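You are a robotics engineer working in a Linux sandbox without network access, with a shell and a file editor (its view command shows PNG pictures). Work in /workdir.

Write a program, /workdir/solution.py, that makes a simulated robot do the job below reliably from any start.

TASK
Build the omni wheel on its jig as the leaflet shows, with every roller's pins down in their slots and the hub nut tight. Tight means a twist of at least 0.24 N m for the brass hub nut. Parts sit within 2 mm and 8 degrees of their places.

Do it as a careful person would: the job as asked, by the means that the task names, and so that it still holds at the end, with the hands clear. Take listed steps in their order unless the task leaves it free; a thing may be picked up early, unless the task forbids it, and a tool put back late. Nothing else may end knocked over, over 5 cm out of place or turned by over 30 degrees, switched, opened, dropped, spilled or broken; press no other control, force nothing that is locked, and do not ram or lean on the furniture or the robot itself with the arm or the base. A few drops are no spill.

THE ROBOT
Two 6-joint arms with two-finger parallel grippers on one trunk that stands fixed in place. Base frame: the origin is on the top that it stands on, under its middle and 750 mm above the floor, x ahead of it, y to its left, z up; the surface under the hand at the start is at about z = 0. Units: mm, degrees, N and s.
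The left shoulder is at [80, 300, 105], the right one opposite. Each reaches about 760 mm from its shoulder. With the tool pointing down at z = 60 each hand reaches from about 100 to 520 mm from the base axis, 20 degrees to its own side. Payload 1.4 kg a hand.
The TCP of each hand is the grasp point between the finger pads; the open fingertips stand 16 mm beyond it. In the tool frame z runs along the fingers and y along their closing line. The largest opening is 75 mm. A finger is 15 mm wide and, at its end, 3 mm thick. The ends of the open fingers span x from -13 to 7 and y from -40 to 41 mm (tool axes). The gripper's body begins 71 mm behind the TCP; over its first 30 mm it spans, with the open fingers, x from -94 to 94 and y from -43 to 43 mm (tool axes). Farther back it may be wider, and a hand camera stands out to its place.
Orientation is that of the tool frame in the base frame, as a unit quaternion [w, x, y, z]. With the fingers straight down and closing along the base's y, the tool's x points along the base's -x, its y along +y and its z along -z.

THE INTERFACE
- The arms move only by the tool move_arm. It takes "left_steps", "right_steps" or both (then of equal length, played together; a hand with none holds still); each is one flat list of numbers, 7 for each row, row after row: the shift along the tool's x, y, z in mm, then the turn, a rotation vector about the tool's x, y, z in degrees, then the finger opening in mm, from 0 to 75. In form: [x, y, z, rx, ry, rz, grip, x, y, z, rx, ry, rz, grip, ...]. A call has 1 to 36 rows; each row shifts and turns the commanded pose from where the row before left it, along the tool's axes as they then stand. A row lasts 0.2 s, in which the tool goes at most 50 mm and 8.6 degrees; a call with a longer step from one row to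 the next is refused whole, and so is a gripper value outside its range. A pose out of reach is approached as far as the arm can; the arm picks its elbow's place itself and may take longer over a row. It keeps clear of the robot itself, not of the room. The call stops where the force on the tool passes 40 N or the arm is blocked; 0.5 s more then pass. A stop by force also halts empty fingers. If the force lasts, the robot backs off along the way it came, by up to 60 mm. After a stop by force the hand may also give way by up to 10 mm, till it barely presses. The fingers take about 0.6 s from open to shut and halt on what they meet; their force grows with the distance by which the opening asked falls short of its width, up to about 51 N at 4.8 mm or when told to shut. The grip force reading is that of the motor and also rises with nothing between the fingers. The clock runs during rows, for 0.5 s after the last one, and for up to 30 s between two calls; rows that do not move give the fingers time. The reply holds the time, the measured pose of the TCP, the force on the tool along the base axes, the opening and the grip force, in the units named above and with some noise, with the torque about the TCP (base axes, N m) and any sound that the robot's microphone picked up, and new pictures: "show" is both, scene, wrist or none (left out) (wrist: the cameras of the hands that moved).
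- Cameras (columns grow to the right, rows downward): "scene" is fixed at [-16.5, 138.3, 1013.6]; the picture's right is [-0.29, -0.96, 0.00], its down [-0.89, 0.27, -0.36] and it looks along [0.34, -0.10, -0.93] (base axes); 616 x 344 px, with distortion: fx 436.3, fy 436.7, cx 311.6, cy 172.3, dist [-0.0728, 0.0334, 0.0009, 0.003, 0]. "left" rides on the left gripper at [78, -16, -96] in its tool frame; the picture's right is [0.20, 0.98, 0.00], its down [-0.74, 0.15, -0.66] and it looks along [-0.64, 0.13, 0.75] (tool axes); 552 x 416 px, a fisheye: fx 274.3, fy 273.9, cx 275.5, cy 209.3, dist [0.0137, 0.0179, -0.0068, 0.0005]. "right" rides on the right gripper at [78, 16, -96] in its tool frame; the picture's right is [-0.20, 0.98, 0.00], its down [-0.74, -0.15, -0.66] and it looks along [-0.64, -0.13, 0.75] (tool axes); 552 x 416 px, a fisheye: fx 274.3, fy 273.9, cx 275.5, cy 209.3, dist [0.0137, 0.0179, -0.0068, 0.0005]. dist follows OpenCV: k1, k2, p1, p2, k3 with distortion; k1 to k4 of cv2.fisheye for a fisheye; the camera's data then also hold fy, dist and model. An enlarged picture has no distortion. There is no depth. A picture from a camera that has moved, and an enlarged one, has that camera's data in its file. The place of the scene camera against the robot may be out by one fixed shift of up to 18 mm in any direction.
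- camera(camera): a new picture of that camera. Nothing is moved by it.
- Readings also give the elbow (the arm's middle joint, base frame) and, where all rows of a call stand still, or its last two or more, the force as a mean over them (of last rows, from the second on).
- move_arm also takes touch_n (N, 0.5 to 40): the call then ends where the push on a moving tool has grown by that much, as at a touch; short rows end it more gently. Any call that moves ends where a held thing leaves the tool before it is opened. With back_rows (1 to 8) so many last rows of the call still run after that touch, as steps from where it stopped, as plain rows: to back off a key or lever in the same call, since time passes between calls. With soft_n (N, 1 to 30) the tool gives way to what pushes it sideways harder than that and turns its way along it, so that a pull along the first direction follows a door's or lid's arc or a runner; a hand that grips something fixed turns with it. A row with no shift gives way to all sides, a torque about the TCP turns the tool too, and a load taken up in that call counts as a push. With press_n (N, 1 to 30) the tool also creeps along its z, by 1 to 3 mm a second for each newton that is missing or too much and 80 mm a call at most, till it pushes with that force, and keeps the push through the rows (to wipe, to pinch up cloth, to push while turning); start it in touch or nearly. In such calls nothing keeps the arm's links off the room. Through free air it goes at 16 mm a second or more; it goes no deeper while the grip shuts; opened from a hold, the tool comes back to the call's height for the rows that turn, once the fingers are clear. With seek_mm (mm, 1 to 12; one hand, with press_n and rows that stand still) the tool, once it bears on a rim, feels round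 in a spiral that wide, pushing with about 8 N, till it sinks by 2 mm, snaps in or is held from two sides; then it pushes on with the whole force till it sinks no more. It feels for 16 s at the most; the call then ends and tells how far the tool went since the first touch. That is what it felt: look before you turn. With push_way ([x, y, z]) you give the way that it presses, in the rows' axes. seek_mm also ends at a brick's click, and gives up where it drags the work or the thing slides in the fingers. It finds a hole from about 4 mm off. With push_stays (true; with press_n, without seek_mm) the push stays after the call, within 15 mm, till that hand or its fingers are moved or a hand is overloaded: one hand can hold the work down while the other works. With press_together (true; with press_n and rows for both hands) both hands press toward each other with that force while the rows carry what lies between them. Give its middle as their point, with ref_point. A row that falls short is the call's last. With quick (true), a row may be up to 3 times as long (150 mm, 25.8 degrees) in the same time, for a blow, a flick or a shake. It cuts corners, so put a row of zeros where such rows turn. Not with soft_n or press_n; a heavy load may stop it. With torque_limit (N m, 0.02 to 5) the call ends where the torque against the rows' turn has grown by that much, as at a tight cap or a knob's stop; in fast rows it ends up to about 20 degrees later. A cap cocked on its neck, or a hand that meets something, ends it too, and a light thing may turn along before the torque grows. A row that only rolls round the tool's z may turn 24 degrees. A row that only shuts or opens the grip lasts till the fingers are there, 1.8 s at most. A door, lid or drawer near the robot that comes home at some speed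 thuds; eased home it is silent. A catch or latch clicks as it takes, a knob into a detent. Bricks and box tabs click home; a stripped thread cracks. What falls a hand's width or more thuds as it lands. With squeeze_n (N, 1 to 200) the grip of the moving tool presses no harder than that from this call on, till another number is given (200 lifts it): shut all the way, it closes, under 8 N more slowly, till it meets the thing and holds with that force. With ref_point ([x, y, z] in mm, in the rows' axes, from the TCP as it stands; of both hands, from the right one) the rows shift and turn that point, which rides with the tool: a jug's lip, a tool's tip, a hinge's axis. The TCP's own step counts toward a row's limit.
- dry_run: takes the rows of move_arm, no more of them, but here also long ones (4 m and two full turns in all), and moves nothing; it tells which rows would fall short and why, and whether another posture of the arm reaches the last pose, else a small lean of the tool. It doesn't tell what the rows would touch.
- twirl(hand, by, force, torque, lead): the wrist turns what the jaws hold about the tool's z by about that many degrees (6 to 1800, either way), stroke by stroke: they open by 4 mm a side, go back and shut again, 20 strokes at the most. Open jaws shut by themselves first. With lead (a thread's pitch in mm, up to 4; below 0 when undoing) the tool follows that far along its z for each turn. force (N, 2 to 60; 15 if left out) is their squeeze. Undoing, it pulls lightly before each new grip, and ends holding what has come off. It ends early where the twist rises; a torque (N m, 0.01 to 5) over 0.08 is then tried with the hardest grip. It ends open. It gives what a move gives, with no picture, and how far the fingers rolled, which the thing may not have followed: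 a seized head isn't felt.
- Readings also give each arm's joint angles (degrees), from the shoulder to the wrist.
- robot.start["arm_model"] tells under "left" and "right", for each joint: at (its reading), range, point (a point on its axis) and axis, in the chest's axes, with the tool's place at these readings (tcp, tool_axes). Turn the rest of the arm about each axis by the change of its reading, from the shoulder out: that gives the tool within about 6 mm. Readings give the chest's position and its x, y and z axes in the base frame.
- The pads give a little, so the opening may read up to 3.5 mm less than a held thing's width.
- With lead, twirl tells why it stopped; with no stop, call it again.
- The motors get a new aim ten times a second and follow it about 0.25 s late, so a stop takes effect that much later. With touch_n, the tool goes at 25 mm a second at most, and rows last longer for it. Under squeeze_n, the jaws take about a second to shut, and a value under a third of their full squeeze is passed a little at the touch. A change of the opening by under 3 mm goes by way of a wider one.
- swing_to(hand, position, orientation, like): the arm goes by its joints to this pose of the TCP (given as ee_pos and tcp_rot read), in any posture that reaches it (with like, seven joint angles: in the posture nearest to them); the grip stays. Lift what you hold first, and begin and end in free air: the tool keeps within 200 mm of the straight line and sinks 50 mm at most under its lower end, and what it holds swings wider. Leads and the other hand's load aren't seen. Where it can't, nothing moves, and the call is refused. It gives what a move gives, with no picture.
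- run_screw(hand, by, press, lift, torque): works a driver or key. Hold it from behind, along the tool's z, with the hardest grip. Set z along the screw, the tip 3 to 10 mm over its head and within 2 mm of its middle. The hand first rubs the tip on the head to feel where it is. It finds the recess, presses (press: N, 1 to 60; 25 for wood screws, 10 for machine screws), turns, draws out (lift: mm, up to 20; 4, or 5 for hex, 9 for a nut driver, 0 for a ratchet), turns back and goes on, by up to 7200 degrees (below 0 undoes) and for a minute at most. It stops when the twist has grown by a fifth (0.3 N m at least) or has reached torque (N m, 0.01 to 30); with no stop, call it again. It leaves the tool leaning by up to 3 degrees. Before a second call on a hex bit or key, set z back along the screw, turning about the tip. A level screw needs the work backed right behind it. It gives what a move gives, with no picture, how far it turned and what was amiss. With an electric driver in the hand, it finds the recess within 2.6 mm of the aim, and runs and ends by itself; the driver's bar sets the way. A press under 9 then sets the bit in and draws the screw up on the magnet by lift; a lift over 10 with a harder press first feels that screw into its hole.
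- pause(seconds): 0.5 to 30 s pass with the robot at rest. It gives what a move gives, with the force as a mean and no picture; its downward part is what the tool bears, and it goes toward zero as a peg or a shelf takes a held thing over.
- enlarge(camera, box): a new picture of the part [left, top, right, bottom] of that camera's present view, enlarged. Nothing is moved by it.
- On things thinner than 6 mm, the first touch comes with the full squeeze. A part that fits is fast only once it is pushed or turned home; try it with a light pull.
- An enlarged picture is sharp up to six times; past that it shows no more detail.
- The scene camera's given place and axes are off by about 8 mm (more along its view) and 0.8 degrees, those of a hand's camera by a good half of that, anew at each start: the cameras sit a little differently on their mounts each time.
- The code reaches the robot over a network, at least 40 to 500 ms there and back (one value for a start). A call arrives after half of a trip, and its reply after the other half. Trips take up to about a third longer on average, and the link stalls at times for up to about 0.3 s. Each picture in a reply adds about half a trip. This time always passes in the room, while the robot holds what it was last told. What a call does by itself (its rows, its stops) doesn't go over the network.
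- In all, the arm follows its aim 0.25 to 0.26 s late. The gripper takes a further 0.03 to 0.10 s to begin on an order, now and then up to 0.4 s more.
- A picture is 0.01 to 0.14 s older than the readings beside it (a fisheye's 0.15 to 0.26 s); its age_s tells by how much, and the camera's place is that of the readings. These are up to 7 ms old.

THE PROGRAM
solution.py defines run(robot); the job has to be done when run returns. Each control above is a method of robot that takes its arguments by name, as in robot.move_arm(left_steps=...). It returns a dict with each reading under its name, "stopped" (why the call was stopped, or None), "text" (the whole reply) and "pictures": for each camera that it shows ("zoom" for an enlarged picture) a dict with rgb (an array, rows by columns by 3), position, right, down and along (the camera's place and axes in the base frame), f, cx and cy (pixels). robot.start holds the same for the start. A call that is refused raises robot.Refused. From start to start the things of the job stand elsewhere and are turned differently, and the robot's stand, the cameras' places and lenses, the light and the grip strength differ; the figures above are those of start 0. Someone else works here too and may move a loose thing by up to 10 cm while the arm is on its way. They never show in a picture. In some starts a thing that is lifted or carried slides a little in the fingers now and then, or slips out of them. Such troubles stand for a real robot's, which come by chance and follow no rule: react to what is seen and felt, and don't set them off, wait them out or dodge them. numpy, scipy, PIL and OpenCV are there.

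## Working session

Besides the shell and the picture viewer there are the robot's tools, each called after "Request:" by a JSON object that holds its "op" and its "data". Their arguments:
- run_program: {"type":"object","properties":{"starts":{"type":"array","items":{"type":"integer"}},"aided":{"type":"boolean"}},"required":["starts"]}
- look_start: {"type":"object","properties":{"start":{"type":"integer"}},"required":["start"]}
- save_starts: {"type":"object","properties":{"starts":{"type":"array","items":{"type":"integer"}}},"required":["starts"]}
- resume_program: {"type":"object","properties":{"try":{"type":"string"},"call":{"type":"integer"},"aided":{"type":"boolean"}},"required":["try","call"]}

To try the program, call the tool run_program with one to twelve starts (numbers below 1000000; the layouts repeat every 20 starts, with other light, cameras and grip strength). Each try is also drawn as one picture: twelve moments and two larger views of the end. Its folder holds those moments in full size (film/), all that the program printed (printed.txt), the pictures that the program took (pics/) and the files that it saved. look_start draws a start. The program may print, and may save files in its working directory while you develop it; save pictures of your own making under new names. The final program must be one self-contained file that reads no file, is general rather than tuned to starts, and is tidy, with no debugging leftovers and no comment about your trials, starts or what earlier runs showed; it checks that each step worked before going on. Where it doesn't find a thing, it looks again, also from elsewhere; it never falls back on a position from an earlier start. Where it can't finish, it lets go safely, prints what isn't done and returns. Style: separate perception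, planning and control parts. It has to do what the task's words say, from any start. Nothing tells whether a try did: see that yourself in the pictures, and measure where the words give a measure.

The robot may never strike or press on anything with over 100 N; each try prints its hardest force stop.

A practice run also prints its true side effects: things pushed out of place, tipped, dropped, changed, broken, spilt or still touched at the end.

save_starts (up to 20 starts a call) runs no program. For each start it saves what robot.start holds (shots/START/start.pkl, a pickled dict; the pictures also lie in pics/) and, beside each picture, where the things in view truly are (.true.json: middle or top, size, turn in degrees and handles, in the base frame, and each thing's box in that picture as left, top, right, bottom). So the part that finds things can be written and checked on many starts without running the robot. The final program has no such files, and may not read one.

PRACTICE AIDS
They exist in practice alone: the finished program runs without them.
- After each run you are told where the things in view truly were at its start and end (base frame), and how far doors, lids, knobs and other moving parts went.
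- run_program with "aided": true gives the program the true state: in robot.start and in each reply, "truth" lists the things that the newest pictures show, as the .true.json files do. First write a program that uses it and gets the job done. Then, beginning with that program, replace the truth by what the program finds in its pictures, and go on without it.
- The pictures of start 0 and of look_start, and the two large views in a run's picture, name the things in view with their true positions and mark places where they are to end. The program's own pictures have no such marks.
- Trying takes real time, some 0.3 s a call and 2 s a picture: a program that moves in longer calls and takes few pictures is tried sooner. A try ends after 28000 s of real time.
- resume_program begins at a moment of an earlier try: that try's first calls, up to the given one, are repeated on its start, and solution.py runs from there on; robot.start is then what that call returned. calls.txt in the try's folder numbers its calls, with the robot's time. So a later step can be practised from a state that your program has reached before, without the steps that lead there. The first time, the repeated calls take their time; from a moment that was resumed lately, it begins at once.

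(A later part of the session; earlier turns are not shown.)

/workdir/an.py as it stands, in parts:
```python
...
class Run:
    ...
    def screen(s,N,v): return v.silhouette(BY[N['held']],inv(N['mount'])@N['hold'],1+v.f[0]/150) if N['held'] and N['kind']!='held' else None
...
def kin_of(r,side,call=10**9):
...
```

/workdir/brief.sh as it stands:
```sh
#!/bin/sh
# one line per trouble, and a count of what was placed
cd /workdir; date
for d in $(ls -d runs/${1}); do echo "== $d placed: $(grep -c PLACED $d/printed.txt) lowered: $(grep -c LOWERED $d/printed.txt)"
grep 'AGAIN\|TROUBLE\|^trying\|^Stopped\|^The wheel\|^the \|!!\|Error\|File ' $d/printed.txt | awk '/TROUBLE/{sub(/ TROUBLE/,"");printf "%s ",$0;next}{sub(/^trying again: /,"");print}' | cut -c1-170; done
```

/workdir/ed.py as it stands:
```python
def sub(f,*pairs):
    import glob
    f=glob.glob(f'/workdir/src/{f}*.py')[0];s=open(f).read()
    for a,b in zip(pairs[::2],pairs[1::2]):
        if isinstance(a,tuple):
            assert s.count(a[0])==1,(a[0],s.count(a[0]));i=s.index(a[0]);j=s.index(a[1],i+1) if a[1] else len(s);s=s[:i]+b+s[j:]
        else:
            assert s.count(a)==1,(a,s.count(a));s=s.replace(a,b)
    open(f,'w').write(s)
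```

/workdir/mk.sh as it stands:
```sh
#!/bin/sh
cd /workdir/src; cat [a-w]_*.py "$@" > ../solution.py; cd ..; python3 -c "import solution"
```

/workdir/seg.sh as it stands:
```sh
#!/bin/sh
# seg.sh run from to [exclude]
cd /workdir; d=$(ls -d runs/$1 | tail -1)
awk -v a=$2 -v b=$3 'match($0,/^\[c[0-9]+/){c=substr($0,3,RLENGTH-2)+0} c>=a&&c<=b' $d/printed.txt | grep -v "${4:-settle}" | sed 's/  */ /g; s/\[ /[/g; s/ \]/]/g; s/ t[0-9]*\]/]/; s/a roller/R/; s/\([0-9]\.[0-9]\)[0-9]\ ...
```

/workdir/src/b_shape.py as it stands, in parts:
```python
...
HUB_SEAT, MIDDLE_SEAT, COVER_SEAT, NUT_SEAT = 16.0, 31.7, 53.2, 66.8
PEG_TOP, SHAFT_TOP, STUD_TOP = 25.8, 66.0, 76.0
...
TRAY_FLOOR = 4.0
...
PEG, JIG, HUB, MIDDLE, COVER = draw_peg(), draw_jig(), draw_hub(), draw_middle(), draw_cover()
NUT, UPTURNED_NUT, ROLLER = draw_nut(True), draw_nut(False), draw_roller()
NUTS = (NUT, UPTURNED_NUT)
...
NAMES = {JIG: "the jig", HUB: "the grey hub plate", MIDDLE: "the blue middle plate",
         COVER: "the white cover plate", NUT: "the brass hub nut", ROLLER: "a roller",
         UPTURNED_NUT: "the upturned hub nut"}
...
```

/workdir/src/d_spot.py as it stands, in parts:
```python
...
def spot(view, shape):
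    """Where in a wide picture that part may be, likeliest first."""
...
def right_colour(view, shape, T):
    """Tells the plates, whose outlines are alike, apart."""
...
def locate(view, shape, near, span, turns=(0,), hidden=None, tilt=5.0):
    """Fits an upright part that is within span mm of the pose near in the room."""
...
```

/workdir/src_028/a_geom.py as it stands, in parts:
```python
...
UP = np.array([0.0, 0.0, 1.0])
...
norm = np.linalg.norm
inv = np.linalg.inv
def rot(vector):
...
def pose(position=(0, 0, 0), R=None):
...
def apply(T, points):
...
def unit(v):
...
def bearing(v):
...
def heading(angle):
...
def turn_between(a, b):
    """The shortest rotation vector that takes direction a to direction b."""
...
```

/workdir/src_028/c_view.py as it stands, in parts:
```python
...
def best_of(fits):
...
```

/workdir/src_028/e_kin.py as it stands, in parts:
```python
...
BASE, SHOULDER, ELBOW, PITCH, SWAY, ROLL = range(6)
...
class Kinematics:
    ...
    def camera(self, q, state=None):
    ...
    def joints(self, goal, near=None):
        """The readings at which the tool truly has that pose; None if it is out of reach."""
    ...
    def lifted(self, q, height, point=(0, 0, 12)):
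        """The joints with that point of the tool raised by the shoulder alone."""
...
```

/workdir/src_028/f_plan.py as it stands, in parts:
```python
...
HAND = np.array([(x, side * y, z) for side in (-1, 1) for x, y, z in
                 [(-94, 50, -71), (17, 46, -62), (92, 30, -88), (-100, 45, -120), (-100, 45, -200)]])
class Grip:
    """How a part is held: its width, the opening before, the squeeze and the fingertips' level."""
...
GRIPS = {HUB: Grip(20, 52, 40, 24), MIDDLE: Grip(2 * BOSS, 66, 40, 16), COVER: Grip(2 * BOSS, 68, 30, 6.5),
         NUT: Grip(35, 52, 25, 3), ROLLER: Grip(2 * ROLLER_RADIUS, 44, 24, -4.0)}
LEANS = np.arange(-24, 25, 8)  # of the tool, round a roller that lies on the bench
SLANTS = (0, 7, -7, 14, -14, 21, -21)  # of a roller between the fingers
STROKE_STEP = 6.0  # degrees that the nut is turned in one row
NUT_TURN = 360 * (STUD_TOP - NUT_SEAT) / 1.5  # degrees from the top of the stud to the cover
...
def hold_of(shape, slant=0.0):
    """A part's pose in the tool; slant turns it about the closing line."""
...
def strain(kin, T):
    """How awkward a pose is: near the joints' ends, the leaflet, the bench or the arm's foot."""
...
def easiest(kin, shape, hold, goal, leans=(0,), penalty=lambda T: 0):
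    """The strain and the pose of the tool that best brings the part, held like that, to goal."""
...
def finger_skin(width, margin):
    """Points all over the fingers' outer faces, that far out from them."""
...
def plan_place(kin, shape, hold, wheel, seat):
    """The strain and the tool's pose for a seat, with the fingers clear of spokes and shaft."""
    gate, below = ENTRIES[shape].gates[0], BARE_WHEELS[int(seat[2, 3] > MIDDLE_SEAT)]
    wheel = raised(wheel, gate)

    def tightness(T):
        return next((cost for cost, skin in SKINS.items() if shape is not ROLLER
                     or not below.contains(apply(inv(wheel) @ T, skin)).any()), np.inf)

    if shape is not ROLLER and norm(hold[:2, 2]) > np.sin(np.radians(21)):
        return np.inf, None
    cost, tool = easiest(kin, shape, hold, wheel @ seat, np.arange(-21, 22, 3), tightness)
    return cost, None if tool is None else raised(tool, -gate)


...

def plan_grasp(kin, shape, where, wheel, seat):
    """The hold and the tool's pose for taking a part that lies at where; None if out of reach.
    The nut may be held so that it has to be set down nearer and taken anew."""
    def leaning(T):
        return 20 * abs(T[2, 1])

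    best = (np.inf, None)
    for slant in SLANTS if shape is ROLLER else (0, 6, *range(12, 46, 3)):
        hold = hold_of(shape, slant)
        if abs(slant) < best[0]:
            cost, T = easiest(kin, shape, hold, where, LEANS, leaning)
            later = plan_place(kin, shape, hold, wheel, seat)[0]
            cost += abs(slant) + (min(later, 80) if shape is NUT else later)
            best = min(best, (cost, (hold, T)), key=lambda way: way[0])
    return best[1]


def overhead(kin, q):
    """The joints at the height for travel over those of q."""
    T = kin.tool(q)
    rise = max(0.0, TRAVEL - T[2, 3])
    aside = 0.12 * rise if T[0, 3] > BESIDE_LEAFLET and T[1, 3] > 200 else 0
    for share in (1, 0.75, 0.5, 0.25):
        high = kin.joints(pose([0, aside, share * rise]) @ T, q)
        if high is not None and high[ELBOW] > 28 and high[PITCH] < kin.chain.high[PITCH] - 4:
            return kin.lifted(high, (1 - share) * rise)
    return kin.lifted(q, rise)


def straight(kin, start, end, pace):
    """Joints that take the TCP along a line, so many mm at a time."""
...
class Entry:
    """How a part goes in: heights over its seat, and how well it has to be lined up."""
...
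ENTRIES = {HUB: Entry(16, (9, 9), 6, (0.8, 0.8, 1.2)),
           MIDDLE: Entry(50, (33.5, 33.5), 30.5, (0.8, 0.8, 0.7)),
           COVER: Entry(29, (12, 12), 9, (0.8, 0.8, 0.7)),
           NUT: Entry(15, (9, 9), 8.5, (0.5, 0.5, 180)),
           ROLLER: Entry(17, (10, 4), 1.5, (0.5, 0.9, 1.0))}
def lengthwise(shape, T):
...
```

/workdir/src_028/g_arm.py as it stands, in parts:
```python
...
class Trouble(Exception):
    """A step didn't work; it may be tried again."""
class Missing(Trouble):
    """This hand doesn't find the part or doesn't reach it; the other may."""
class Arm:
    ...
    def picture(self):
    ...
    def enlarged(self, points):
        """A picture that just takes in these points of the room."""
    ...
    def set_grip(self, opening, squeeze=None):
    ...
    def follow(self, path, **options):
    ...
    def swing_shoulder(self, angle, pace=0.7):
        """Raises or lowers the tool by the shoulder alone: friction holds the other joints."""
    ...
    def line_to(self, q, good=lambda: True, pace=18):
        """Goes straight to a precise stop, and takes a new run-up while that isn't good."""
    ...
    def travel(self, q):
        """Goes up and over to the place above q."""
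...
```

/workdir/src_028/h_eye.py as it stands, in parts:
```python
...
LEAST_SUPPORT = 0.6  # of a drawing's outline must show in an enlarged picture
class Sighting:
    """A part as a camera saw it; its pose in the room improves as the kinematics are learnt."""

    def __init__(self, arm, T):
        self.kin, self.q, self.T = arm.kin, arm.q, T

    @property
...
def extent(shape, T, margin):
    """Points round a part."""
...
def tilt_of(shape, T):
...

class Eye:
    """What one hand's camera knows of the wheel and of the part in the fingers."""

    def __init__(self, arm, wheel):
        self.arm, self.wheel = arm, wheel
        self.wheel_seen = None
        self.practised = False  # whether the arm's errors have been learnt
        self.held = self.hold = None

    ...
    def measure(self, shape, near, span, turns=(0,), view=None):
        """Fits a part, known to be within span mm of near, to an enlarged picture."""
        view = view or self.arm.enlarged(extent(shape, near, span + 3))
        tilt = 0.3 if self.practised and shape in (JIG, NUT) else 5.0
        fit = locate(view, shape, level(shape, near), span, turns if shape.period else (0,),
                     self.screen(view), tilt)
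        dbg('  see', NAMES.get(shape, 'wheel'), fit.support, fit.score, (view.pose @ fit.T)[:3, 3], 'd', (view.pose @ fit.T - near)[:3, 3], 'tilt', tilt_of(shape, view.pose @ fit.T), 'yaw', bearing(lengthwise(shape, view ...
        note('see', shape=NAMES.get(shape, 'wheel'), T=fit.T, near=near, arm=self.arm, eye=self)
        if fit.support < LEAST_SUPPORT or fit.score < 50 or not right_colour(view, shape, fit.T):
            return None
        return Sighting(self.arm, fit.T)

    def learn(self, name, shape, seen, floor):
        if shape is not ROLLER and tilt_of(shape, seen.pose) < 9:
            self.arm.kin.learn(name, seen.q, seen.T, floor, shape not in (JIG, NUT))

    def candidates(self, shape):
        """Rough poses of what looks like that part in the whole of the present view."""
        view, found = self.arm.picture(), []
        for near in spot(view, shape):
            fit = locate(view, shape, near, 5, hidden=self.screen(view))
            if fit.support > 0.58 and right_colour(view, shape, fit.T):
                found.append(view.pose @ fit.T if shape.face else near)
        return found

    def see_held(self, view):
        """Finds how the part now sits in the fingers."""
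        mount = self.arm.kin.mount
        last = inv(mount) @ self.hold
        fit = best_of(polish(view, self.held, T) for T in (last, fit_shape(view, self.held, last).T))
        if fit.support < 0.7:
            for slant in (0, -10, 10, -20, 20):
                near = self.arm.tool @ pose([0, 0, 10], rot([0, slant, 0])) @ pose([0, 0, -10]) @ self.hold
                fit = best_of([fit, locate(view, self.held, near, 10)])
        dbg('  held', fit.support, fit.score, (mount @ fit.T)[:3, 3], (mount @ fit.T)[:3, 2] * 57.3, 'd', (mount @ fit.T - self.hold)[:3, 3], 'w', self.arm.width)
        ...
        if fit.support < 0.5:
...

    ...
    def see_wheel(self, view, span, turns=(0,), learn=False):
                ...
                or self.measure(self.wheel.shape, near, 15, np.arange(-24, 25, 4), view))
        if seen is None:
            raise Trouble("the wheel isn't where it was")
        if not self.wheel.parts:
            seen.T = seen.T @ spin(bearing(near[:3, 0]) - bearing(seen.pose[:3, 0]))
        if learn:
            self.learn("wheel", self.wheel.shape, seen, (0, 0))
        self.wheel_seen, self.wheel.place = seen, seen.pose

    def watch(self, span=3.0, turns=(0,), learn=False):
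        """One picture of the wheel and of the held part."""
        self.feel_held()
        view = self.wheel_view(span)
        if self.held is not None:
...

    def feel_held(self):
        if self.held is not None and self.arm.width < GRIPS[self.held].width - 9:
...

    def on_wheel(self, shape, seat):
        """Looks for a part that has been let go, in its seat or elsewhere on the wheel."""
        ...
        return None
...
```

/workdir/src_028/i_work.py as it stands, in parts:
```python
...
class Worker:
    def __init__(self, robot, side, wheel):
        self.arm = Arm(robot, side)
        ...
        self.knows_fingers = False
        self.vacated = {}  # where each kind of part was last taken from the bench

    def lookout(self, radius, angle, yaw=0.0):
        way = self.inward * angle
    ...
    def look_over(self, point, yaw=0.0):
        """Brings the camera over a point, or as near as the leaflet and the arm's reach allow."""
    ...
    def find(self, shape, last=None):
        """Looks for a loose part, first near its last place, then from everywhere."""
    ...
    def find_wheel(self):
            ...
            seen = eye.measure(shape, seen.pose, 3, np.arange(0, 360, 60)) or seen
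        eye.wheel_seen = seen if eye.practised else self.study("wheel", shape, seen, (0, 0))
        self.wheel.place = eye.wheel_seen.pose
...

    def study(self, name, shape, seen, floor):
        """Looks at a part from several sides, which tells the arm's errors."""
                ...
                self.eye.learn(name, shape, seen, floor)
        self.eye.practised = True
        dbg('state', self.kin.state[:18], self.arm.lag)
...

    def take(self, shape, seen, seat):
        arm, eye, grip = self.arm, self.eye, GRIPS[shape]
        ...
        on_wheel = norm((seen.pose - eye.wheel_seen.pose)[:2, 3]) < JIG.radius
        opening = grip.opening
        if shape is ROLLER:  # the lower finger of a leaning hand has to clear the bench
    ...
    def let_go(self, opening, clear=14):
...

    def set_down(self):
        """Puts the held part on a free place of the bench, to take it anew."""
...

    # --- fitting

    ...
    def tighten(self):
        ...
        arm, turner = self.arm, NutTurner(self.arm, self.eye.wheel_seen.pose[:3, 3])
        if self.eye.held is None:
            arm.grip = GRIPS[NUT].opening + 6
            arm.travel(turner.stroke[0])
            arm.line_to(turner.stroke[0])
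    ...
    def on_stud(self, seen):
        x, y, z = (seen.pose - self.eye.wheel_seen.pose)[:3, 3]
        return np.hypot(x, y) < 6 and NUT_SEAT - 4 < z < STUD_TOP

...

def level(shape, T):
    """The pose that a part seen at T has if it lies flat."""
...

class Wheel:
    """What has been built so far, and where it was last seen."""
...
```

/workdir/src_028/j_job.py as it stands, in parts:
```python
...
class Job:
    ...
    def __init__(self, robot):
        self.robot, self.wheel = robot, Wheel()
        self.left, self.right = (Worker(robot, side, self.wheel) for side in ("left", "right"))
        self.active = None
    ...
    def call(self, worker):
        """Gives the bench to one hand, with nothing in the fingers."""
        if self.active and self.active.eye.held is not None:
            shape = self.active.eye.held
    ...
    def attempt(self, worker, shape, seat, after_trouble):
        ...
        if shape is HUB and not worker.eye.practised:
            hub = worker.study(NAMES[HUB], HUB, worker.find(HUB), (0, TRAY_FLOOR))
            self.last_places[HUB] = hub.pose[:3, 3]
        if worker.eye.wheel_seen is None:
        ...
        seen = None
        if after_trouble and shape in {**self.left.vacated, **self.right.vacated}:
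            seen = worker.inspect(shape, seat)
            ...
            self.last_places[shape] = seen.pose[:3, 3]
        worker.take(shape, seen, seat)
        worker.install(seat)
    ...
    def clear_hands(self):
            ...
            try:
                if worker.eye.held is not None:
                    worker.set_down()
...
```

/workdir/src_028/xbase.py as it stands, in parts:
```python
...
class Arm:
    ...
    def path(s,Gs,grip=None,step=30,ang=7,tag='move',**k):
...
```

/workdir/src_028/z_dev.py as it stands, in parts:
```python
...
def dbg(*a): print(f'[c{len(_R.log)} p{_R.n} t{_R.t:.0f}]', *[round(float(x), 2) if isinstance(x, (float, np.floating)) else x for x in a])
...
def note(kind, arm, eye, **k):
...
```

View /workdir/v/a.png

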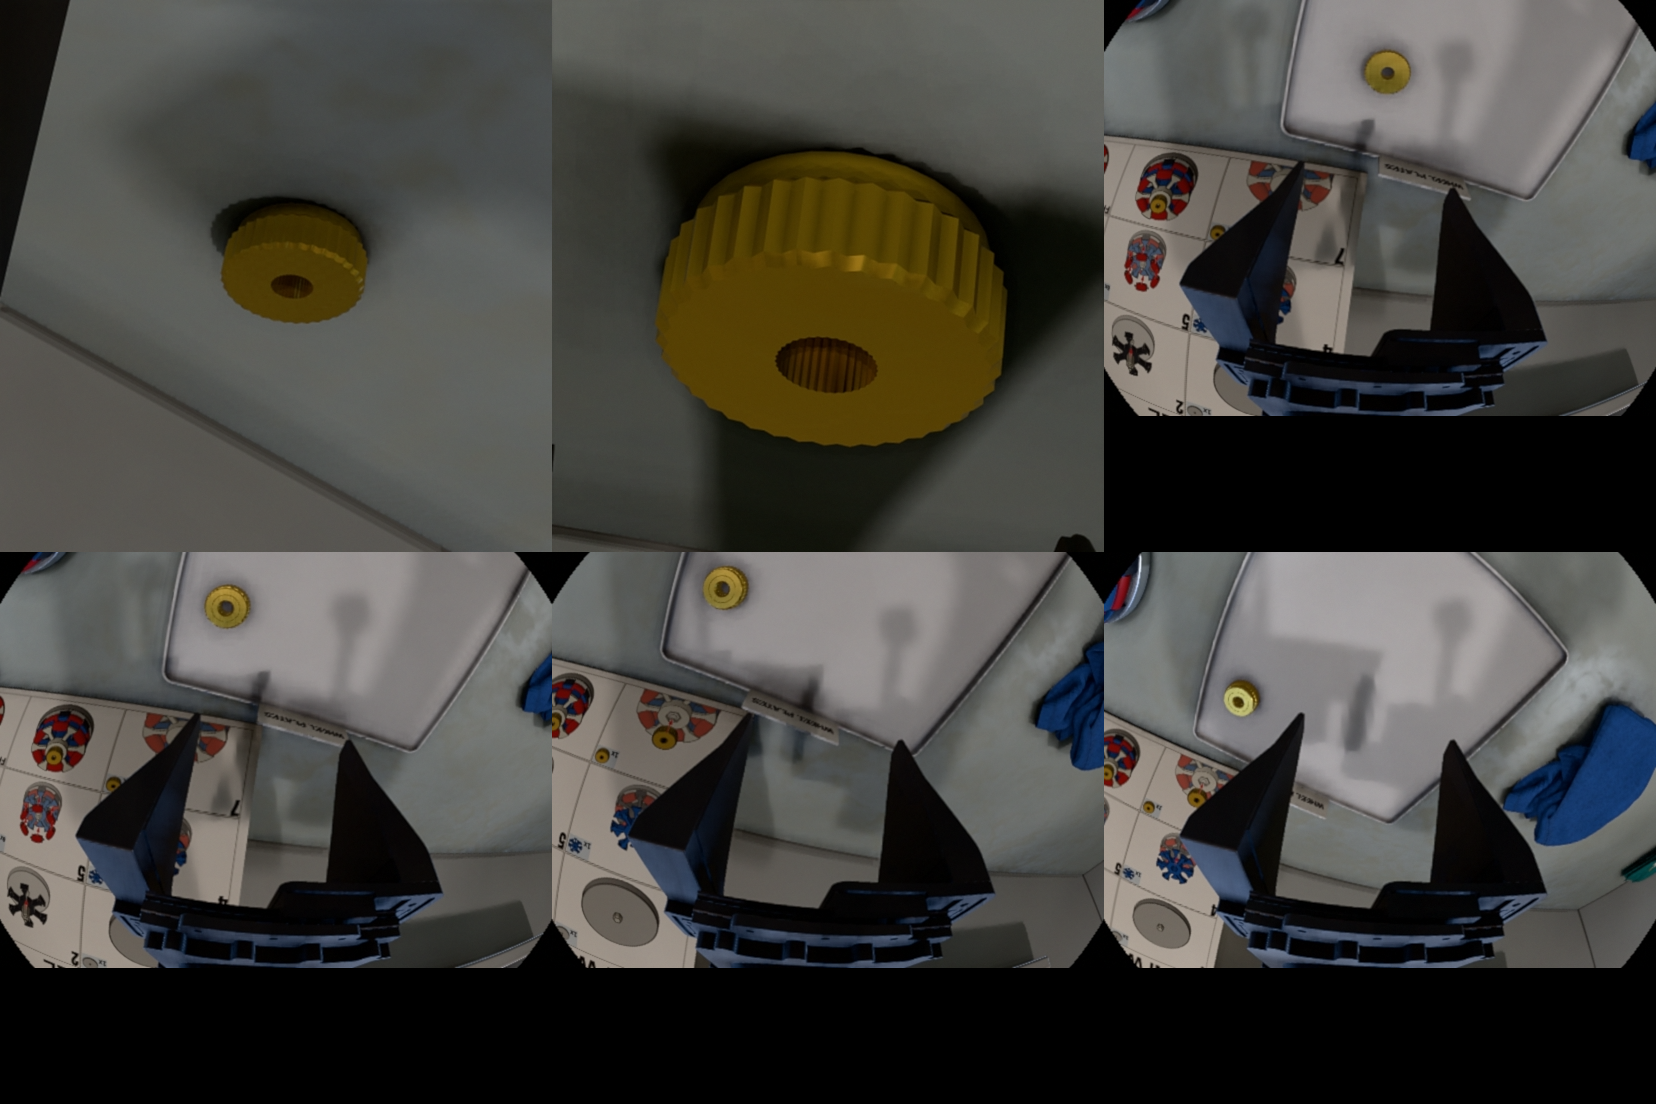

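```bash
cd /workdir && cat > /tmp/e.py <<'E'
import sys;sys.path.insert(0,'/workdir')
from ed import sub
sub('h_e',
'''    def __init__(self, arm, T):
        self.kin, self.q, self.T = arm.kin, arm.q, T
''','''    def __init__(self, arm, shape, T):
        self.kin, self.q, self.shape, self.T = arm.kin, arm.q, shape, T
''',
('''        """Fits a part, known to be''','''    def see_held'''),
'''        """Fits a part, known to be within span mm of near, to an enlarged picture."""
        view = view or self.arm.enlarged(extent(shape, near, span + 3))
        tilt = 0.3 if self.practised and shape in (JIG, *NUTS) else 5.0
        fits = {side: locate(view, side, level(shape, near), span, turns if shape.period else (0,),
                             self.screen(view), tilt) for side in sides_of(shape)}
        shape, fit = max(fits.items(), key=lambda item: item[1].score)
        dbg('  see', NAMES.get(shape, 'wheel'), fit.support, fit.score, (view.pose @ fit.T)[:3, 3], 'd', (view.pose @ fit.T - near)[:3, 3], 'tilt', tilt_of(shape, view.pose @ fit.T), 'yaw', bearing(lengthwise(shape, view.pose @ fit.T)))
        note('see', shape=NAMES.get(shape, 'wheel'), T=fit.T, near=near, arm=self.arm, eye=self)
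        clear = fit.support >= LEAST_SUPPORT and fit.score >= (165 if shape in NUTS else 50)
        if clear and right_colour(view, shape, fit.T):
            return Sighting(self.arm, shape, fit.T)
        return None

    def learn(self, seen):
        """Corrects the kinematics by a part that lies flat on the bench or in its tray."""
        shape = seen.shape
        name, floor = ("wheel", 0) if shape is self.wheel.shape else (NAMES[shape], TRAY_FLOOR)
        if shape is not ROLLER and tilt_of(shape, seen.pose) < 9:
            self.arm.kin.learn(name, seen.q, seen.T, (0, floor), shape not in (JIG, *NUTS))

    def candidates(self, shape):
        """Rough poses of what looks like that part in the whole of the present view."""
        view, found = self.arm.picture(), []
        for near in spot(view, shape):
            fit = best_of(locate(view, side, near, 5) for side in sides_of(shape))
            if fit.support > 0.58 and right_colour(view, shape, fit.T):
                found.append(view.pose @ fit.T if shape.face else near)
        return found

''',
'self.learn("wheel", self.wheel.shape, seen, (0, 0))','self.learn(seen)',
'''        self.feel_held()
''','''        if self.held is not None and not self.holding():
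            raise Trouble("the part has left the fingers")
''',
('    def feel_held','    def on_wheel'),'''    def holding(self):
        """Whether a part is in the fingers; one that has slipped out of them is forgotten."""
        if self.held is not None and self.arm.width < GRIPS[self.held].width - 9:
            self.held = None
        return self.held is not None

''',
'class Eye:','''def sides_of(shape):
    """The drawings of a part for each side that it may lie on."""
    return NUTS if shape is NUT else (shape,)


def level(shape, T):
    """The pose that a part seen at T has if it lies flat."""
    axis = unit(T[:3, 2] * [1, 1, 0]) if shape is ROLLER else UP
    return pose(T[:3, 3], rot(turn_between(T[:3, 2], axis)) @ T[:3, :3])


class Eye:''')
sub('f_',
'NUT: Grip(35, 52, 25, 3),','NUT: Grip(35, 52, 25, 3), UPTURNED_NUT: Grip(35, 52, 25, 3),',
'NUT: Entry(15, (9, 9), 8.5,','NUT: Entry(15, (9, 9), 9.8,',
"    if shape is not ROLLER and norm(hold[:2, 2]) > np.sin(np.radians(21)):","    if shape is UPTURNED_NUT or shape is not ROLLER and norm(hold[:2, 2]) > np.sin(np.radians(21)):",
('def plan_grasp','def overhead'),'''def plan_grasp(kin, shape, where, wheel, seat, slants):
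    """The hold and the tool's pose for taking a part that lies at where; None if out of reach.
    The nut may be held so that it has to be set down nearer and taken anew."""
    hand = np.vstack([HAND, finger_skin(GRIPS[shape].opening, 0)])

    def awkward(T):
        P = apply(inv(wheel) @ T, hand)
        into_wheel = np.minimum(JIG.radius + 2 - norm(P[:, :2], axis=1), 64 - P[:, 2]).max()
        return 20 * abs(T[2, 1]) + 10 * max(0, into_wheel) * beside(wheel, where)

    best = (np.inf, None)
    for slant in slants:
        hold = hold_of(shape, slant)
        if abs(slant) < best[0]:
            cost, T = easiest(kin, shape, hold, where, LEANS, awkward)
            later = plan_place(kin, shape, hold, wheel, seat)[0]
            cost += abs(slant) + (min(later, 80) if shape in NUTS else later)
            best = min(best, (cost, (hold, T)), key=lambda way: way[0])
    return best[1]


def beside(wheel, T):
    return norm((T - wheel)[:2, 3]) > JIG.radius


def on_edge(hold):
    """For the nut held at a slant: the bench's pose in the tool once the nut is tipped up on it."""
    middle, tilt = apply(hold, UP * NUT.top / 2), TIPPING * np.sign(hold[0, 2])
    return pose(middle, rot([0, tilt, 0]) @ hold[:3, :3]) @ pose(-UP * (NUT.radius + 1))


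''',
'STROKE_STEP = 6.0','''FLAT_SLANTS = (0, 6, *range(12, 46, 3))  # of a plate or the nut
STEEP_SLANTS = (40, -36)  # of the nut that is to be turned over
TIPPING = 78.0  # the tilt that puts it on its edge
STROKE_STEP = 6.0''')
sub('i_',
'def __init__(self, robot, side, wheel):','def __init__(self, robot, side, wheel, vacated):',
'        self.vacated = {}  # where each kind of part was last taken from the bench\n','        self.vacated = vacated\n',
'self.study("wheel", shape, seen, (0, 0))','self.study(seen)',
('    def study(','        self.eye.practised = True'),'''    def study(self, seen):
        """Looks at a part from several sides, which tells the arm's errors."""
        self.eye.learn(seen)
        for yaw in (-65, 0, 65):
            self.look_over(seen.pose[:3, 3], yaw)
            again = self.eye.measure(seen.shape, seen.pose, 20, (-5, 0, 5))
            if again:
                seen = again
                self.eye.learn(seen)
''',
('    def take(self','        opening = grip.opening'),'''    def take(self, seen, seat):
        """Picks a part up. One that can't be fitted as it is held is set down and taken anew."""
        shape = NUT if seen.shape in NUTS else seen.shape
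        for count in range(4):
            turn_over = seen.shape is UPTURNED_NUT and count > 0
            slants = SLANTS if shape is ROLLER else STEEP_SLANTS if turn_over else FLAT_SLANTS
            self.grasp(seen, seat, slants)
            wheel = self.eye.wheel_seen.pose
            if plan_place(self.kin, seen.shape, self.eye.hold, wheel, seat)[1] is not None:
                return
            seen = self.find(shape, self.set_down(turn_over))
        raise Trouble(f"{NAMES[shape]} can't be taken so that it fits")

    def grasp(self, seen, seat, slants):
        arm, eye, shape, grip = self.arm, self.eye, seen.shape, GRIPS[seen.shape]
        wheel = eye.wheel_seen.pose
        plan = plan_grasp(self.kin, shape, level(shape, seen.pose), wheel, seat, slants)
        if plan is None:
            raise Missing(f"the {arm.side} arm doesn't reach {NAMES[shape]}")
        hold, tool = plan
        on_wheel = not beside(wheel, seen.pose)
''',
'''            if seen is None:
                raise Trouble(f"{NAMES[shape]} isn't where it was")
            eye.learn(NAMES[shape], shape, seen, (0, TRAY_FLOOR))''','''            if seen is None:
                raise Trouble(f"{NAMES[shape]} isn't where it was")
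            if not on_wheel:
                eye.learn(seen)''',
('    def set_down(','    # --- fitting'),'''    def free_places(self, shape):
        """Where that kind of part was last taken from; for the nut, first the emptied tray."""
        plates = [T[:3, 3] for kind, T in self.vacated.items() if kind.face]
        if shape in NUTS and plates:
            yield pose(np.mean(plates, 0))
        if shape in self.vacated:
            yield self.vacated[shape]

    def set_down(self, turn_over=False):
        """Puts the held part on a free place of the bench, and gives that place."""
        arm, shape = self.arm, self.eye.held
        hold = on_edge(self.eye.hold) if turn_over else self.eye.hold
        for place in self.free_places(shape):
            tool = easiest(self.kin, shape, hold, place, LEANS)[1]
            if tool is not None:
                break
        else:
            raise Trouble(f"there is no place to set {NAMES[shape]} down")
        arm.travel(self.joints(tool))
        arm.line_to(self.kin.lifted(self.joints(tool, arm.q), 10))
        arm.swing_shoulder(self.kin.lifted(arm.q, -15)[SHOULDER])
        dbg('set down', (arm.tool @ hold - place)[:3, 3], arm.tool[:3, 2], arm.reply[arm.side + '_wrist_force'])
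        if turn_over:
            self.tip_over()
        self.let_go(GRIPS[shape].opening)
        return place[:3, 3]

    def tip_over(self):
        """Draws the nut, which stands on its edge, over that edge between loose fingers."""
        arm = self.arm
        onward = 14 * heading(bearing((arm.tool @ self.eye.hold)[:3, 2])) - 4 * UP
        arm.set_grip(0, 4)
        arm.follow(straight(self.kin, arm.q, self.joints(pose(onward) @ arm.tool, arm.q), 3))

''',
'''            if self.eye.held is None:
                raise
''','''            if not self.eye.holding():
                raise
''',
('def level(shape','class Wheel'),'',
"        return np.hypot(x, y) < 6 and NUT_SEAT - 4 < z < STUD_TOP","        return seen.shape is NUT and np.hypot(x, y) < 6 and NUT_SEAT - 4 < z < STUD_TOP")
sub('j_',
'''        self.left, self.right = (Worker(robot, side, self.wheel) for side in ("left", "right"))''',
'''        self.vacated = {}  # where each kind of part was last taken from the bench
        self.left, self.right = (Worker(robot, side, self.wheel, self.vacated)
                                 for side in ("left", "right"))''',
'if self.active and self.active.eye.held is not None:','if self.active and self.active.eye.holding():',
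'''            hub = worker.study(NAMES[HUB], HUB, worker.find(HUB), (0, TRAY_FLOOR))
            self.last_places[HUB] = hub.pose[:3, 3]''','''            self.last_places[HUB] = worker.study(worker.find(HUB)).pose[:3, 3]''',
'shape in {**self.left.vacated, **self.right.vacated}:','shape in self.vacated:',
'worker.take(shape, seen, seat)','worker.take(seen, seat)',
'if worker.eye.held is not None:','if worker.eye.holding():')
E
python3 /tmp/e.py; cat > src/x10.py <<'E'
# dev: no rollers; the nut is turned over once before it is fitted
Job.TRIES=3;Job.fit_rollers=lambda s,l:None
_fit=Job.fit
def _f(s,w,shape,slot=None):
    if shape is NUT:
        seat=pose([0,0,NUT_SEAT]);w.grasp(w.find(NUT),seat,FLAT_SLANTS);seen=w.find(NUT,w.set_down())
        for _ in range(2):
            if seen.shape is NUT:
                w.grasp(seen,seat,STEEP_SLANTS);seen=w.find(NUT,w.set_down(True));dbg('FLIPPED?',NAMES[seen.shape])
        s.last_places[NUT]=seen.pose[:3,3]
    _fit(s,w,shape,slot)
Job.fit=_f
_tip=Worker.tip_over
def _t(w):
    w.arm.picture();_tip(w);w.arm.picture();dbg('TIPPED',w.arm.width,w.arm.reply['left_grip_force'],w.arm.reply['left_wrist_force'])
Worker.tip_over=_t
E
./mk.sh x10.py z_dev.py && cat > t14.py <<'E'
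from an import *
r=Run('028*t9');k,N=kin_of(r,'left');W=N['wheel'];seat=pose([0,0,NUT_SEAT])
for p in ([300,370,4],[280,340,4],[330,400,4]):
  for sl in (STEEP_SLANTS,):
    hold,T=plan_grasp(k,UPTURNED_NUT,pose(p),W,seat,sl)
    c,T2=easiest(k,UPTURNED_NUT,on_edge(hold),pose(p))
    print(p,hold[:3,2].round(2),k.joints(T).round(),strain(k,T).round(),apply(T,HAND)[:,2].min().round(),'|',c.round(),k.joints(T2).round(),apply(T2,HAND)[:,2].min().round(),(T2@hold)[:3,2].round(2),apply(T2@hold,[0,0,7]).round(1))
    top=overhead(k,k.joints(T));print('   nut in camera',unit(apply(inv(k.camera(top)),p)).round(2))
    c,T3=easiest(k,NUT,hold_of(NUT,39),pose(p));print('   far nut set down',c.round(),k.joints(T3).round())
E
python3 t14.py
```

```text
Traceback (most recent call last):
  File "/workdir/t14.py", line 5, in <module>
    hold,T=plan_grasp(k,UPTURNED_NUT,pose(p),W,seat,sl)
           ~~~~~~~~~~^^^^^^^^^^^^^^^^^^^^^^^^^^^^^^^^^^
  File "<string>", line 178, in plan_grasp
  File "<string>", line 109, in plan_place
KeyError: <cad.Shape object at 0x7f07d6e0c6b0>
```

```bash
cd /workdir && python3 - <<'E'
from ed import sub
sub('f_','''    if shape is UPTURNED_NUT or shape is not ROLLER and norm(hold[:2, 2]) > np.sin(np.radians(21)):
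        return np.inf, None
''','','''    gate, below = ENTRIES''','''    if shape is UPTURNED_NUT or shape is not ROLLER and norm(hold[:2, 2]) > np.sin(np.radians(21)):
        return np.inf, None
    gate, below = ENTRIES''')
E
./mk.sh x10.py z_dev.py; python3 t14.py
```

```text
[300, 370, 4] [ 0.59  0.   -0.81] [  3.  34. 101.  77. 113. -29.] 11.0 24.0 | 8.0 [-36.  -9. 140.  40.  52. -69.] 33.0 [-0.75  0.63  0.21] [300. 370.  23.]
   nut in camera [-0.16 -0.27  0.95]
   far nut set down 9.0 [-34.  -8. 140.  37.  55. -66.]
[280, 340, 4] [ 0.59  0.   -0.81] [  8.  32. 105.  76. 111. -24.] 11.0 24.0 | 8.0 [-33. -12. 141.  47.  51. -78.] 33.0 [-0.63  0.75  0.21] [280. 340.  23.]
   nut in camera [-0.15 -0.3   0.94]
   far nut set down 9.0 [-30. -12. 143.  44.  54. -75.]
[330, 400, 4] [ 0.59  0.   -0.81] [  1.  35.  98.  74. 119. -41.] 11.0 24.0 | 7.0 [-35. -10. 142.  23.  59. -44.] 33.0 [-0.92  0.33  0.21] [330. 400.  23.]
   nut in camera [-0.18 -0.23  0.96]
   far nut set down 8.0 [-33.  -7. 141.  22.  63. -43.]
```

Request:
{"op": "run_program", "data": {"starts": [9,6,0], "aided": true}}

```text
start 9: the program ran to its end; ended at 349 s after 149 calls; force stops 0; side effects: none; picture: runs/029_start9/film.png
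truly, at the start (base frame, mm): steel wheel jig middle [271.0, 62.0, 13.0], turned 165.0 degrees; grey hub plate middle [222.0, 312.0, 34.0], turned -94.0 degrees; blue middle plate middle [284.0, 439.0, 15.0], turned -80.0 degrees; white cover plate middle [364.0, 305.0, 11.0], turned -104.0 degrees; red roller middle [217.0, -257.0, 14.0], turned 180.0 degrees; red roller middle [279.0, -93.0, 14.0], turned -180.0 degrees; red roller middle [279.0, -175.0, 14.0], turned -180.0 degrees; red roller middle [279.0, -257.0, 14.0], turned -180.0 degrees; red roller middle [341.0, -93.0, 14.0], turned -180.0 degrees; red roller middle [341.0, -175.0, 14.0], turned -180.0 degrees; red roller middle [341.0, -257.0, 14.0], turned -180.0 degrees; red roller middle [403.0, -93.0, 14.0], turned -180.0 degrees; red roller middle [403.0, -175.0, 14.0], turned -180.0 degrees; red roller middle [403.0, -257.0, 14.0], turned -180.0 degrees; wheel plates tray middle [299.0, 372.0, 21.0], turned -94.0 degrees; rollers tray middle [310.0, -175.0, 21.0], turned -90.0 degrees
truly, at the end (base frame, mm): steel wheel jig middle [271.0, 62.0, 13.0], turned 165.0 degrees; grey hub plate middle [271.0, 62.0, 46.0], turned 165.0 degrees; blue middle plate middle [271.0, 62.0, 43.0], turned -135.0 degrees; white cover plate middle [271.0, 62.0, 61.0], turned -135.0 degrees; red roller middle [217.0, -257.0, 14.0], turned 180.0 degrees; red roller middle [279.0, -175.0, 14.0], turned -180.0 degrees; red roller middle [279.0, -257.0, 14.0], turned -180.0 degrees; red roller middle [341.0, -93.0, 14.0], turned -180.0 degrees; red roller middle [341.0, -175.0, 14.0], turned -180.0 degrees; red roller middle [341.0, -257.0, 14.0], turned -180.0 degrees; red roller middle [403.0, -93.0, 14.0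], turned -180.0 degrees; red roller middle [403.0, -175.0, 14.0], turned -180.0 degrees; red roller middle [403.0, -257.0, 14.0], turned -180.0 degrees; brass hub nut middle [604.0, 455.0, 7.0], turned -169.0 degrees; green plug middle [282.0, -447.0, 11.0], turned 180.0 degrees; red plug middle [244.0, -448.0, 10.0], turned 180.0 degrees

start 6: the program ran to its end; ended at 512 s after 181 calls; force stops 0; side effects: none; picture: runs/029_start6/film.png
truly, at the start (base frame, mm): steel wheel jig middle [233.0, 100.0, 13.0], turned -123.0 degrees; grey hub plate middle [253.0, 332.0, 34.0], turned -97.0 degrees; blue middle plate middle [322.0, 456.0, 15.0], turned -83.0 degrees; white cover plate middle [394.0, 317.0, 11.0], turned -107.0 degrees; red roller middle [253.0, -69.0, 14.0], turned -180.0 degrees; red roller middle [253.0, -151.0, 14.0], turned -180.0 degrees; red roller middle [254.0, -233.0, 14.0], turned -180.0 degrees; red roller middle [315.0, -69.0, 14.0], turned -180.0 degrees; red roller middle [315.0, -151.0, 14.0], turned -180.0 degrees; red roller middle [316.0, -233.0, 14.0], turned -180.0 degrees; red roller middle [377.0, -68.0, 14.0], turned -180.0 degrees; red roller middle [377.0, -150.0, 14.0], turned -180.0 degrees; red roller middle [378.0, -232.0, 14.0], turned -180.0 degrees; red roller middle [439.0, -68.0, 14.0], turned -180.0 degrees; red roller middle [439.0, -150.0, 14.0], turned -180.0 degrees; red roller middle [440.0, -232.0, 14.0], turned -180.0 degrees
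truly, at the end (base frame, mm): steel wheel jig middle [233.0, 100.0, 13.0], turned -123.0 degrees; grey hub plate middle [233.0, 100.0, 46.0], turned -124.0 degrees; blue middle plate middle [233.0, 100.0, 43.0], turned -124.0 degrees; white cover plate middle [233.0, 100.0, 61.0], turned -64.0 degrees; red roller middle [253.0, -69.0, 14.0], turned -180.0 degrees; red roller middle [253.0, -151.0, 14.0], turned -180.0 degrees; red roller middle [254.0, -233.0, 14.0], turned -180.0 degrees; red roller middle [315.0, -69.0, 14.0], turned -180.0 degrees; red roller middle [315.0, -151.0, 14.0], turned -180.0 degrees; red roller middle [316.0, -233.0, 14.0], turned -180.0 degrees; red roller middle [377.0, -68.0, 14.0], turned -180.0 degrees; red roller middle [377.0, -150.0, 14.0], turned -180.0 degrees; red roller middle [378.0, -232.0, 14.0], turned -180.0 degrees; red roller middle [439.0, -68.0, 14.0], turned -180.0 degrees; red roller middle [439.0, -150.0, 14.0], turned -180.0 degrees; red roller middle [440.0, -232.0, 14.0], turned -180.0 degrees

start 0: the program ran to its end; ended at 878 s after 305 calls; force stops 0; side effects: none; picture: runs/029_start0/film.png
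truly, at the start (base frame, mm): steel wheel jig middle [292.0, 58.0, 13.0], turned -4.0 degrees; grey hub plate middle [244.0, 321.0, 34.0], turned -94.0 degrees; blue middle plate middle [306.0, 449.0, 15.0], turned -80.0 degrees; white cover plate middle [386.0, 315.0, 11.0], turned -104.0 degrees; red roller middle [253.0, -103.0, 14.0], turned -177.0 degrees; red roller middle [257.0, -184.0, 14.0], turned -177.0 degrees; red roller middle [261.0, -266.0, 14.0], turned -177.0 degrees; red roller middle [315.0, -100.0, 14.0], turned -177.0 degrees; red roller middle [319.0, -182.0, 14.0], turned -177.0 degrees; red roller middle [323.0, -263.0, 14.0], turned -177.0 degrees; red roller middle [377.0, -97.0, 14.0], turned -177.0 degrees; red roller middle [381.0, -179.0, 14.0], turned -177.0 degrees; red roller middle [385.0, -261.0, 14.0], turned -177.0 degrees; red roller middle [439.0, -94.0, 14.0], turned -177.0 degrees; red roller middle [443.0, -176.0, 14.0], turned -177.0 degrees; red roller middle [447.0, -258.0, 14.0], turned -177.0 degrees
truly, at the end (base frame, mm): steel wheel jig middle [292.0, 58.0, 13.0], turned -4.0 degrees; grey hub plate middle [292.0, 58.0, 46.0], turned 174.0 degrees; blue middle plate middle [292.0, 58.0, 43.0], turned -126.0 degrees; white cover plate middle [292.0, 58.0, 60.0], turned -126.0 degrees; red roller middle [253.0, -103.0, 14.0], turned -177.0 degrees; red roller middle [257.0, -184.0, 14.0], turned -177.0 degrees; red roller middle [261.0, -266.0, 14.0], turned -177.0 degrees; red roller middle [315.0, -100.0, 14.0], turned -177.0 degrees; red roller middle [319.0, -182.0, 14.0], turned -177.0 degrees; red roller middle [323.0, -263.0, 14.0], turned -177.0 degrees; red roller middle [377.0, -97.0, 14.0],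 turned -177.0 degrees; red roller middle [381.0, -179.0, 14.0], turned -177.0 degrees; red roller middle [385.0, -261.0, 14.0], turned -177.0 degrees; red roller middle [439.0, -94.0, 14.0], turned -177.0 degrees; red roller middle [443.0, -176.0, 14.0], turned -177.0 degrees; red roller middle [447.0, -258.0, 14.0], turned -177.0 degrees
```

```bash
cd /workdir && ./brief.sh '029*'; ./seg.sh '029*t9' 110 150 | head -30; ./seg.sh '029*t6' 110 190| head -40; ./seg.sh '029*t0' 110 305 'settle\|tw '
```

```text
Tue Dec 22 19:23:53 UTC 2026
== runs/029_start0 placed: 4 lowered: 4
The wheel is built and its nut is tight.
== runs/029_start6 placed: 3 lowered: 3
[c66 p28 t182] the blue middle plate isn't where it was
   !! 177 move_arm ['stopped in row 10 (left hand): the held thing left the tool; the commanded pose is now the measured one']
Stopped: the left arm stopped: stopped in row 10 (left hand): the held thing left the tool; the commanded pose is now the measured one. Not done: the brass hub nut, 12 of
== runs/029_start9 placed: 3 lowered: 3
   !! 143 move_arm ['stopped in row 10 (left hand): the held thing left the tool; the commanded pose is now the measured one']
Stopped: the left arm stopped: stopped in row 10 (left hand): the held thing left the tool; the commanded pose is now the measured one. Not done: the brass hub nut, 12 of
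[c113 p41] see the white cover plate 0.9 630.1 [271.6 56.8 53.8] d [0.3 -0.0 0.5] tilt 0.5 yaw 43.72
[c113 p41] PLACED the white cover plate [0.1 -0.2 0.5] 0.83
[c116 p43] see the upturned hub nut 0.4 134.1 [644.1 103.8 9.3] d [-12.7 12.8 7.3] tilt 0.0 yaw 9.92
[c119 p45] see the brass hub nut 0.4 140.1 [554.2 193.7 -13.5] d [11.9 -4.6 -15.5] tilt 0.0 yaw 3.35
[c120 p46] see the brass hub nut 0.9 328.8 [613. 435.4 1.8] d [0.6 0.4 -0.1] tilt 0.1 yaw -2.5
[c122 p47] see the brass hub nut 0.9 331.0 [612.4 435.6 0.5] d [-0.6 0.2 -1.2] tilt 0.4 yaw -2.63
[c126 p48] see the brass hub nut 0.7 291.7 [611.5 437.2 2.1] d [-0.8 1.6 1.5] tilt 0.6 yaw -2.65
[c130 p49] see the brass hub nut 0.6 249.9 [611.3 437.0 1.1] d [-0.2 -0.2 -1.0] tilt 0.3 yaw -2.57
[c141 p49] gripped 34.9 23.2 [3.8 0. 17.7]
 !! 143 move_arm ['stopped in row 10 (left hand): the held thing left the tool; the commanded pose is now the measured one']
Stopped: the left arm stopped: stopped in row 10 (left hand): the held thing left the tool; the commanded pose is now the measured one. Not done: the brass hub nut, 12 of
[c111 p43] held 0.9 500.2 [-1.3 -0.0 22.6] [-0.2 -0.1 -57.3] d [0.0 0. 0.0] w 46.5
[c111 p43] see wheel 0.8 823.9 [241.3 100.5 0.1] d [-0.0 0.2 0.0] tilt 0.3 yaw -4.28
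[c111 p43] line up [-0.2 -0.3 0.0] 28.5 elbow 102.87
[c113 p44] held 0.9 510.4 [-1.3 -0.0 22.6] [-0.2 -0.0 -57.3] d [0.0 0.0 -0.0] w 46.5
[c113 p44] see wheel 0.8 620.9 [240.9 100.6 0.3] d [-0.1 0.1 0.2] tilt 0.3 yaw -4.28
[c113 p44] LOWERED the white cover plate 3.4 [0.9 -1.3 0. -0.0 -0.1 3.4] [0.9, 0.7, 1.8]
[c114 p44] down? 0.8 [4.4, -3.9, 3.7]
[c120 p45] see the white cover plate 0.9 654.7 [241.0 100.5 53.7] d [0.4 -0.2 0.1] tilt 0.3 yaw -4.29
[c120 p45] PLACED the white cover plate [0.4 -0.2 0.1] 0.69
[c125 p48] see the brass hub nut 0.9 330.6 [676.4 413.5 0.5] d [2.1 1.0 -1.4] tilt 0.1 yaw 5.79
[c127 p49] see the brass hub nut 0.9 337.7 [676.3 414.0 -0.8] d [-0.0 0.4 -1.4] tilt 0.2 yaw 5.77
[c131 p50] see the brass hub nut 0.9 224.8 [677.2 416.0 1.3] d [0.9 2.0 2.2] tilt 0.4 yaw 5.64
[c135 p51] see the brass hub nut 0.7 274.5 [676.3 415.7 2.5] d [-0.8 -0.1 0.9] tilt 0.1 yaw 5.85
[c149 p51] gripped 34.5 22.6 [6.0 0. 16.6]
[c157 p51] set down [3.7 -2.2 2.1] [0.5 -0.4 -0.7] [-6.0, -0.8, 12.4]
[c164 p53] see the brass hub nut 0.9 361.4 [316.1 365.3 5.4] d [-2.1 -1.0 3.4] tilt 0.1 yaw 0.18
[c166 p54] see the brass hub nut 0.9 357.4 [314.4 365.6 5.0] d [-1.6 0.3 -0.3] tilt 0.0 yaw 0.18
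[c168 p55] see the brass hub nut 1.0 312.3 [314.1 365.5 5.7] d [-0.1 -0.1 0.8] tilt 0.2 yaw 0.26
[c175 p55] gripped 35.1 22.3 [-8.6 0. 17.5]
 !! 177 move_arm ['stopped in row 10 (left hand): the held thing left the tool; the commanded pose is now the measured one']
Stopped: the left arm stopped: stopped in row 10 (left hand): the held thing left the tool; the commanded pose is now the measured one. Not done: the brass hub nut, 12 of
[c112 p42] see the brass hub nut 0.9 389.4 [378.7 186.7 1.7] d [-0.6 0.3 -0.2] tilt 0.1 yaw -3.08
[c114 p43] see the brass hub nut 1.0 361.7 [378.4 187.4 0.5] d [-0.2 0.7 -1.1] tilt 0.1 yaw -3.14
[c116 p44] see the brass hub nut 0.8 338.6 [378.3 187.3 0.2] d [-0.0 -0.1 -0.3] tilt 0.0 yaw -3.18
[c119 p44] gripped 35.1 24.6 [-2.2 0. 17.8]
[c124 p44] set down [-0.5 -0.0 -0.3] [-0.0 0. -1.] [-3.9, 0.0, 8.2]
[c131 p46] see the brass hub nut 0.9 349.3 [295.4 361.2 5.1] d [-1.9 -1.2 3.1] tilt 0.1 yaw 0.23
[c133 p47] see the brass hub nut 0.9 355.4 [292.5 361.5 5.1] d [-2.8 0.2 -0.0] tilt 0.1 yaw 0.09
[c135 p48] see the brass hub nut 0.9 313.3 [293.0 361.8 6.6] d [0.5 0.2 1.6] tilt 0.3 yaw 0.3
[c138 p48] gripped 34.6 24.9 [-7.4 0. 18.1]
[c143 p48] set down [3.1 -0.7 0.3] [0.5 -0.4 -0.7] [-4.8, -1.5, 9.4]
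[c147 p50] TIPPED 35.1 6.9 [0.9, -2.8, 3.9]
[c154 p52] see the brass hub nut 0.9 350.6 [302.3 361.2 5.6] d [-2.1 -1. 3.6] tilt 0.2 yaw 0.34
[c154 p52] FLIPPED? the brass hub nut
[c156 p53] see the brass hub nut 0.9 332.8 [300.8 358.8 5.7] d [-1.4 -2.3 0.1] tilt 0.2 yaw 0.41
[c158 p54] see the brass hub nut 0.9 304.9 [300.9 360.1 6.5] d [0.1 1.2 1.] tilt 0.2 yaw 0.46
[c161 p54] gripped 34.9 25.1 [-8.2 0. 17.6]
[c167 p54] set down [2.8 -2.5 -0.9] [0.5 -0.4 -0.7] [-3.9, -1.0, 6.3]
[c171 p56] TIPPED 35.5 7.7 [1.5, -1.9, 3.8]
[c178 p58] see the brass hub nut 0.9 354.8 [301.3 358.5 5.0] d [-1.9 -0.9 3.0] tilt 0.1 yaw 0.24
[c178 p58] FLIPPED? the brass hub nut
[c181 p60] see the brass hub nut 0.9 349.3 [301.1 358.2 5.0] d [-1.9 -1.1 3.0] tilt 0.1 yaw 0.27
[c183 p61] see the brass hub nut 0.9 363.2 [301.1 358.1 4.5] d [-0.0 -0.1 -0.5] tilt 0.1 yaw 0.17
[c185 p62] see the brass hub nut 0.8 328.6 [301.0 358.6 5.0] d [-0.0 0.2 0.5] tilt 0.0 yaw 0.3
[c189 p62] gripped 35.1 24.0 [-1.6 0. 18.]
[c193 p63] held 0.9 251.4 [-1.2 -0.0 17.7] [-0. -0.1 -57.3] d [0.4 -0.0 -0.2] w 35.1
[c193 p63] see wheel 0.8 1472.3 [271.5 58.2 0.5] d [-0.9 0.4 0.4] tilt 0.4 yaw 56.13
[c195 p64] held 0.9 244.1 [-1.0 -0.0 17.5] [-0.1 -0.1 -57.3] d [0.1 -0.0 -0.1] w 35.1
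[c195 p64] see wheel 0.8 1183.2 [272.0 57.8 0.7] d [0.2 -0.3 0.2] tilt 0.3 yaw 56.12
[c195 p64] line up [-0.7 -1.2 0.] 14.7 elbow 84.71
[c197 p65] held 0.9 248.2 [-1.2 -0.0 17.7] [0.0 -0.1 -57.3] d [-0.2 0.0 0.2] w 35.1
[c197 p65] see wheel 0.8 1171.2 [272.2 57.9 0.5] d [0.0 0.1 -0.0] tilt 0.2 yaw 56.28
[c197 p65] line up [-0.5 0.1 0.] 14.8 elbow 85.21
[c199 p66] held 0.9 249.5 [-1.1 -0.1 17.6] [-0.3 0.0 -57.3] d [0.1 -0.0 -0.1] w 35.1
[c199 p66] see wheel 0.8 1124.6 [272.1 58.0 0.1] d [-0.1 0.1 -0.4] tilt 0.3 yaw 56.25
[c199 p66] LOWERED the brass hub nut 8.4 [0.1 -0.2 0. -0.0 0.1 8.4] [-0.1, 2.5, 3.7]
[c304 p67] see the brass hub nut 0.8 319.9 [272.7 57.1 66.4] d [0.7 -0.5 -0.5] tilt 0.1 yaw 54.58
[c304 p67] see wheel 0.8 1601.3 [272.1 57.4 -0.1] d [-0. -0.5 -0.3] tilt 0.2 yaw 53.52
[c304 p67] PLACED the brass hub nut [-0.0 -0.4 -0.2] 0.41
The wheel is built and its nut is tight.
```

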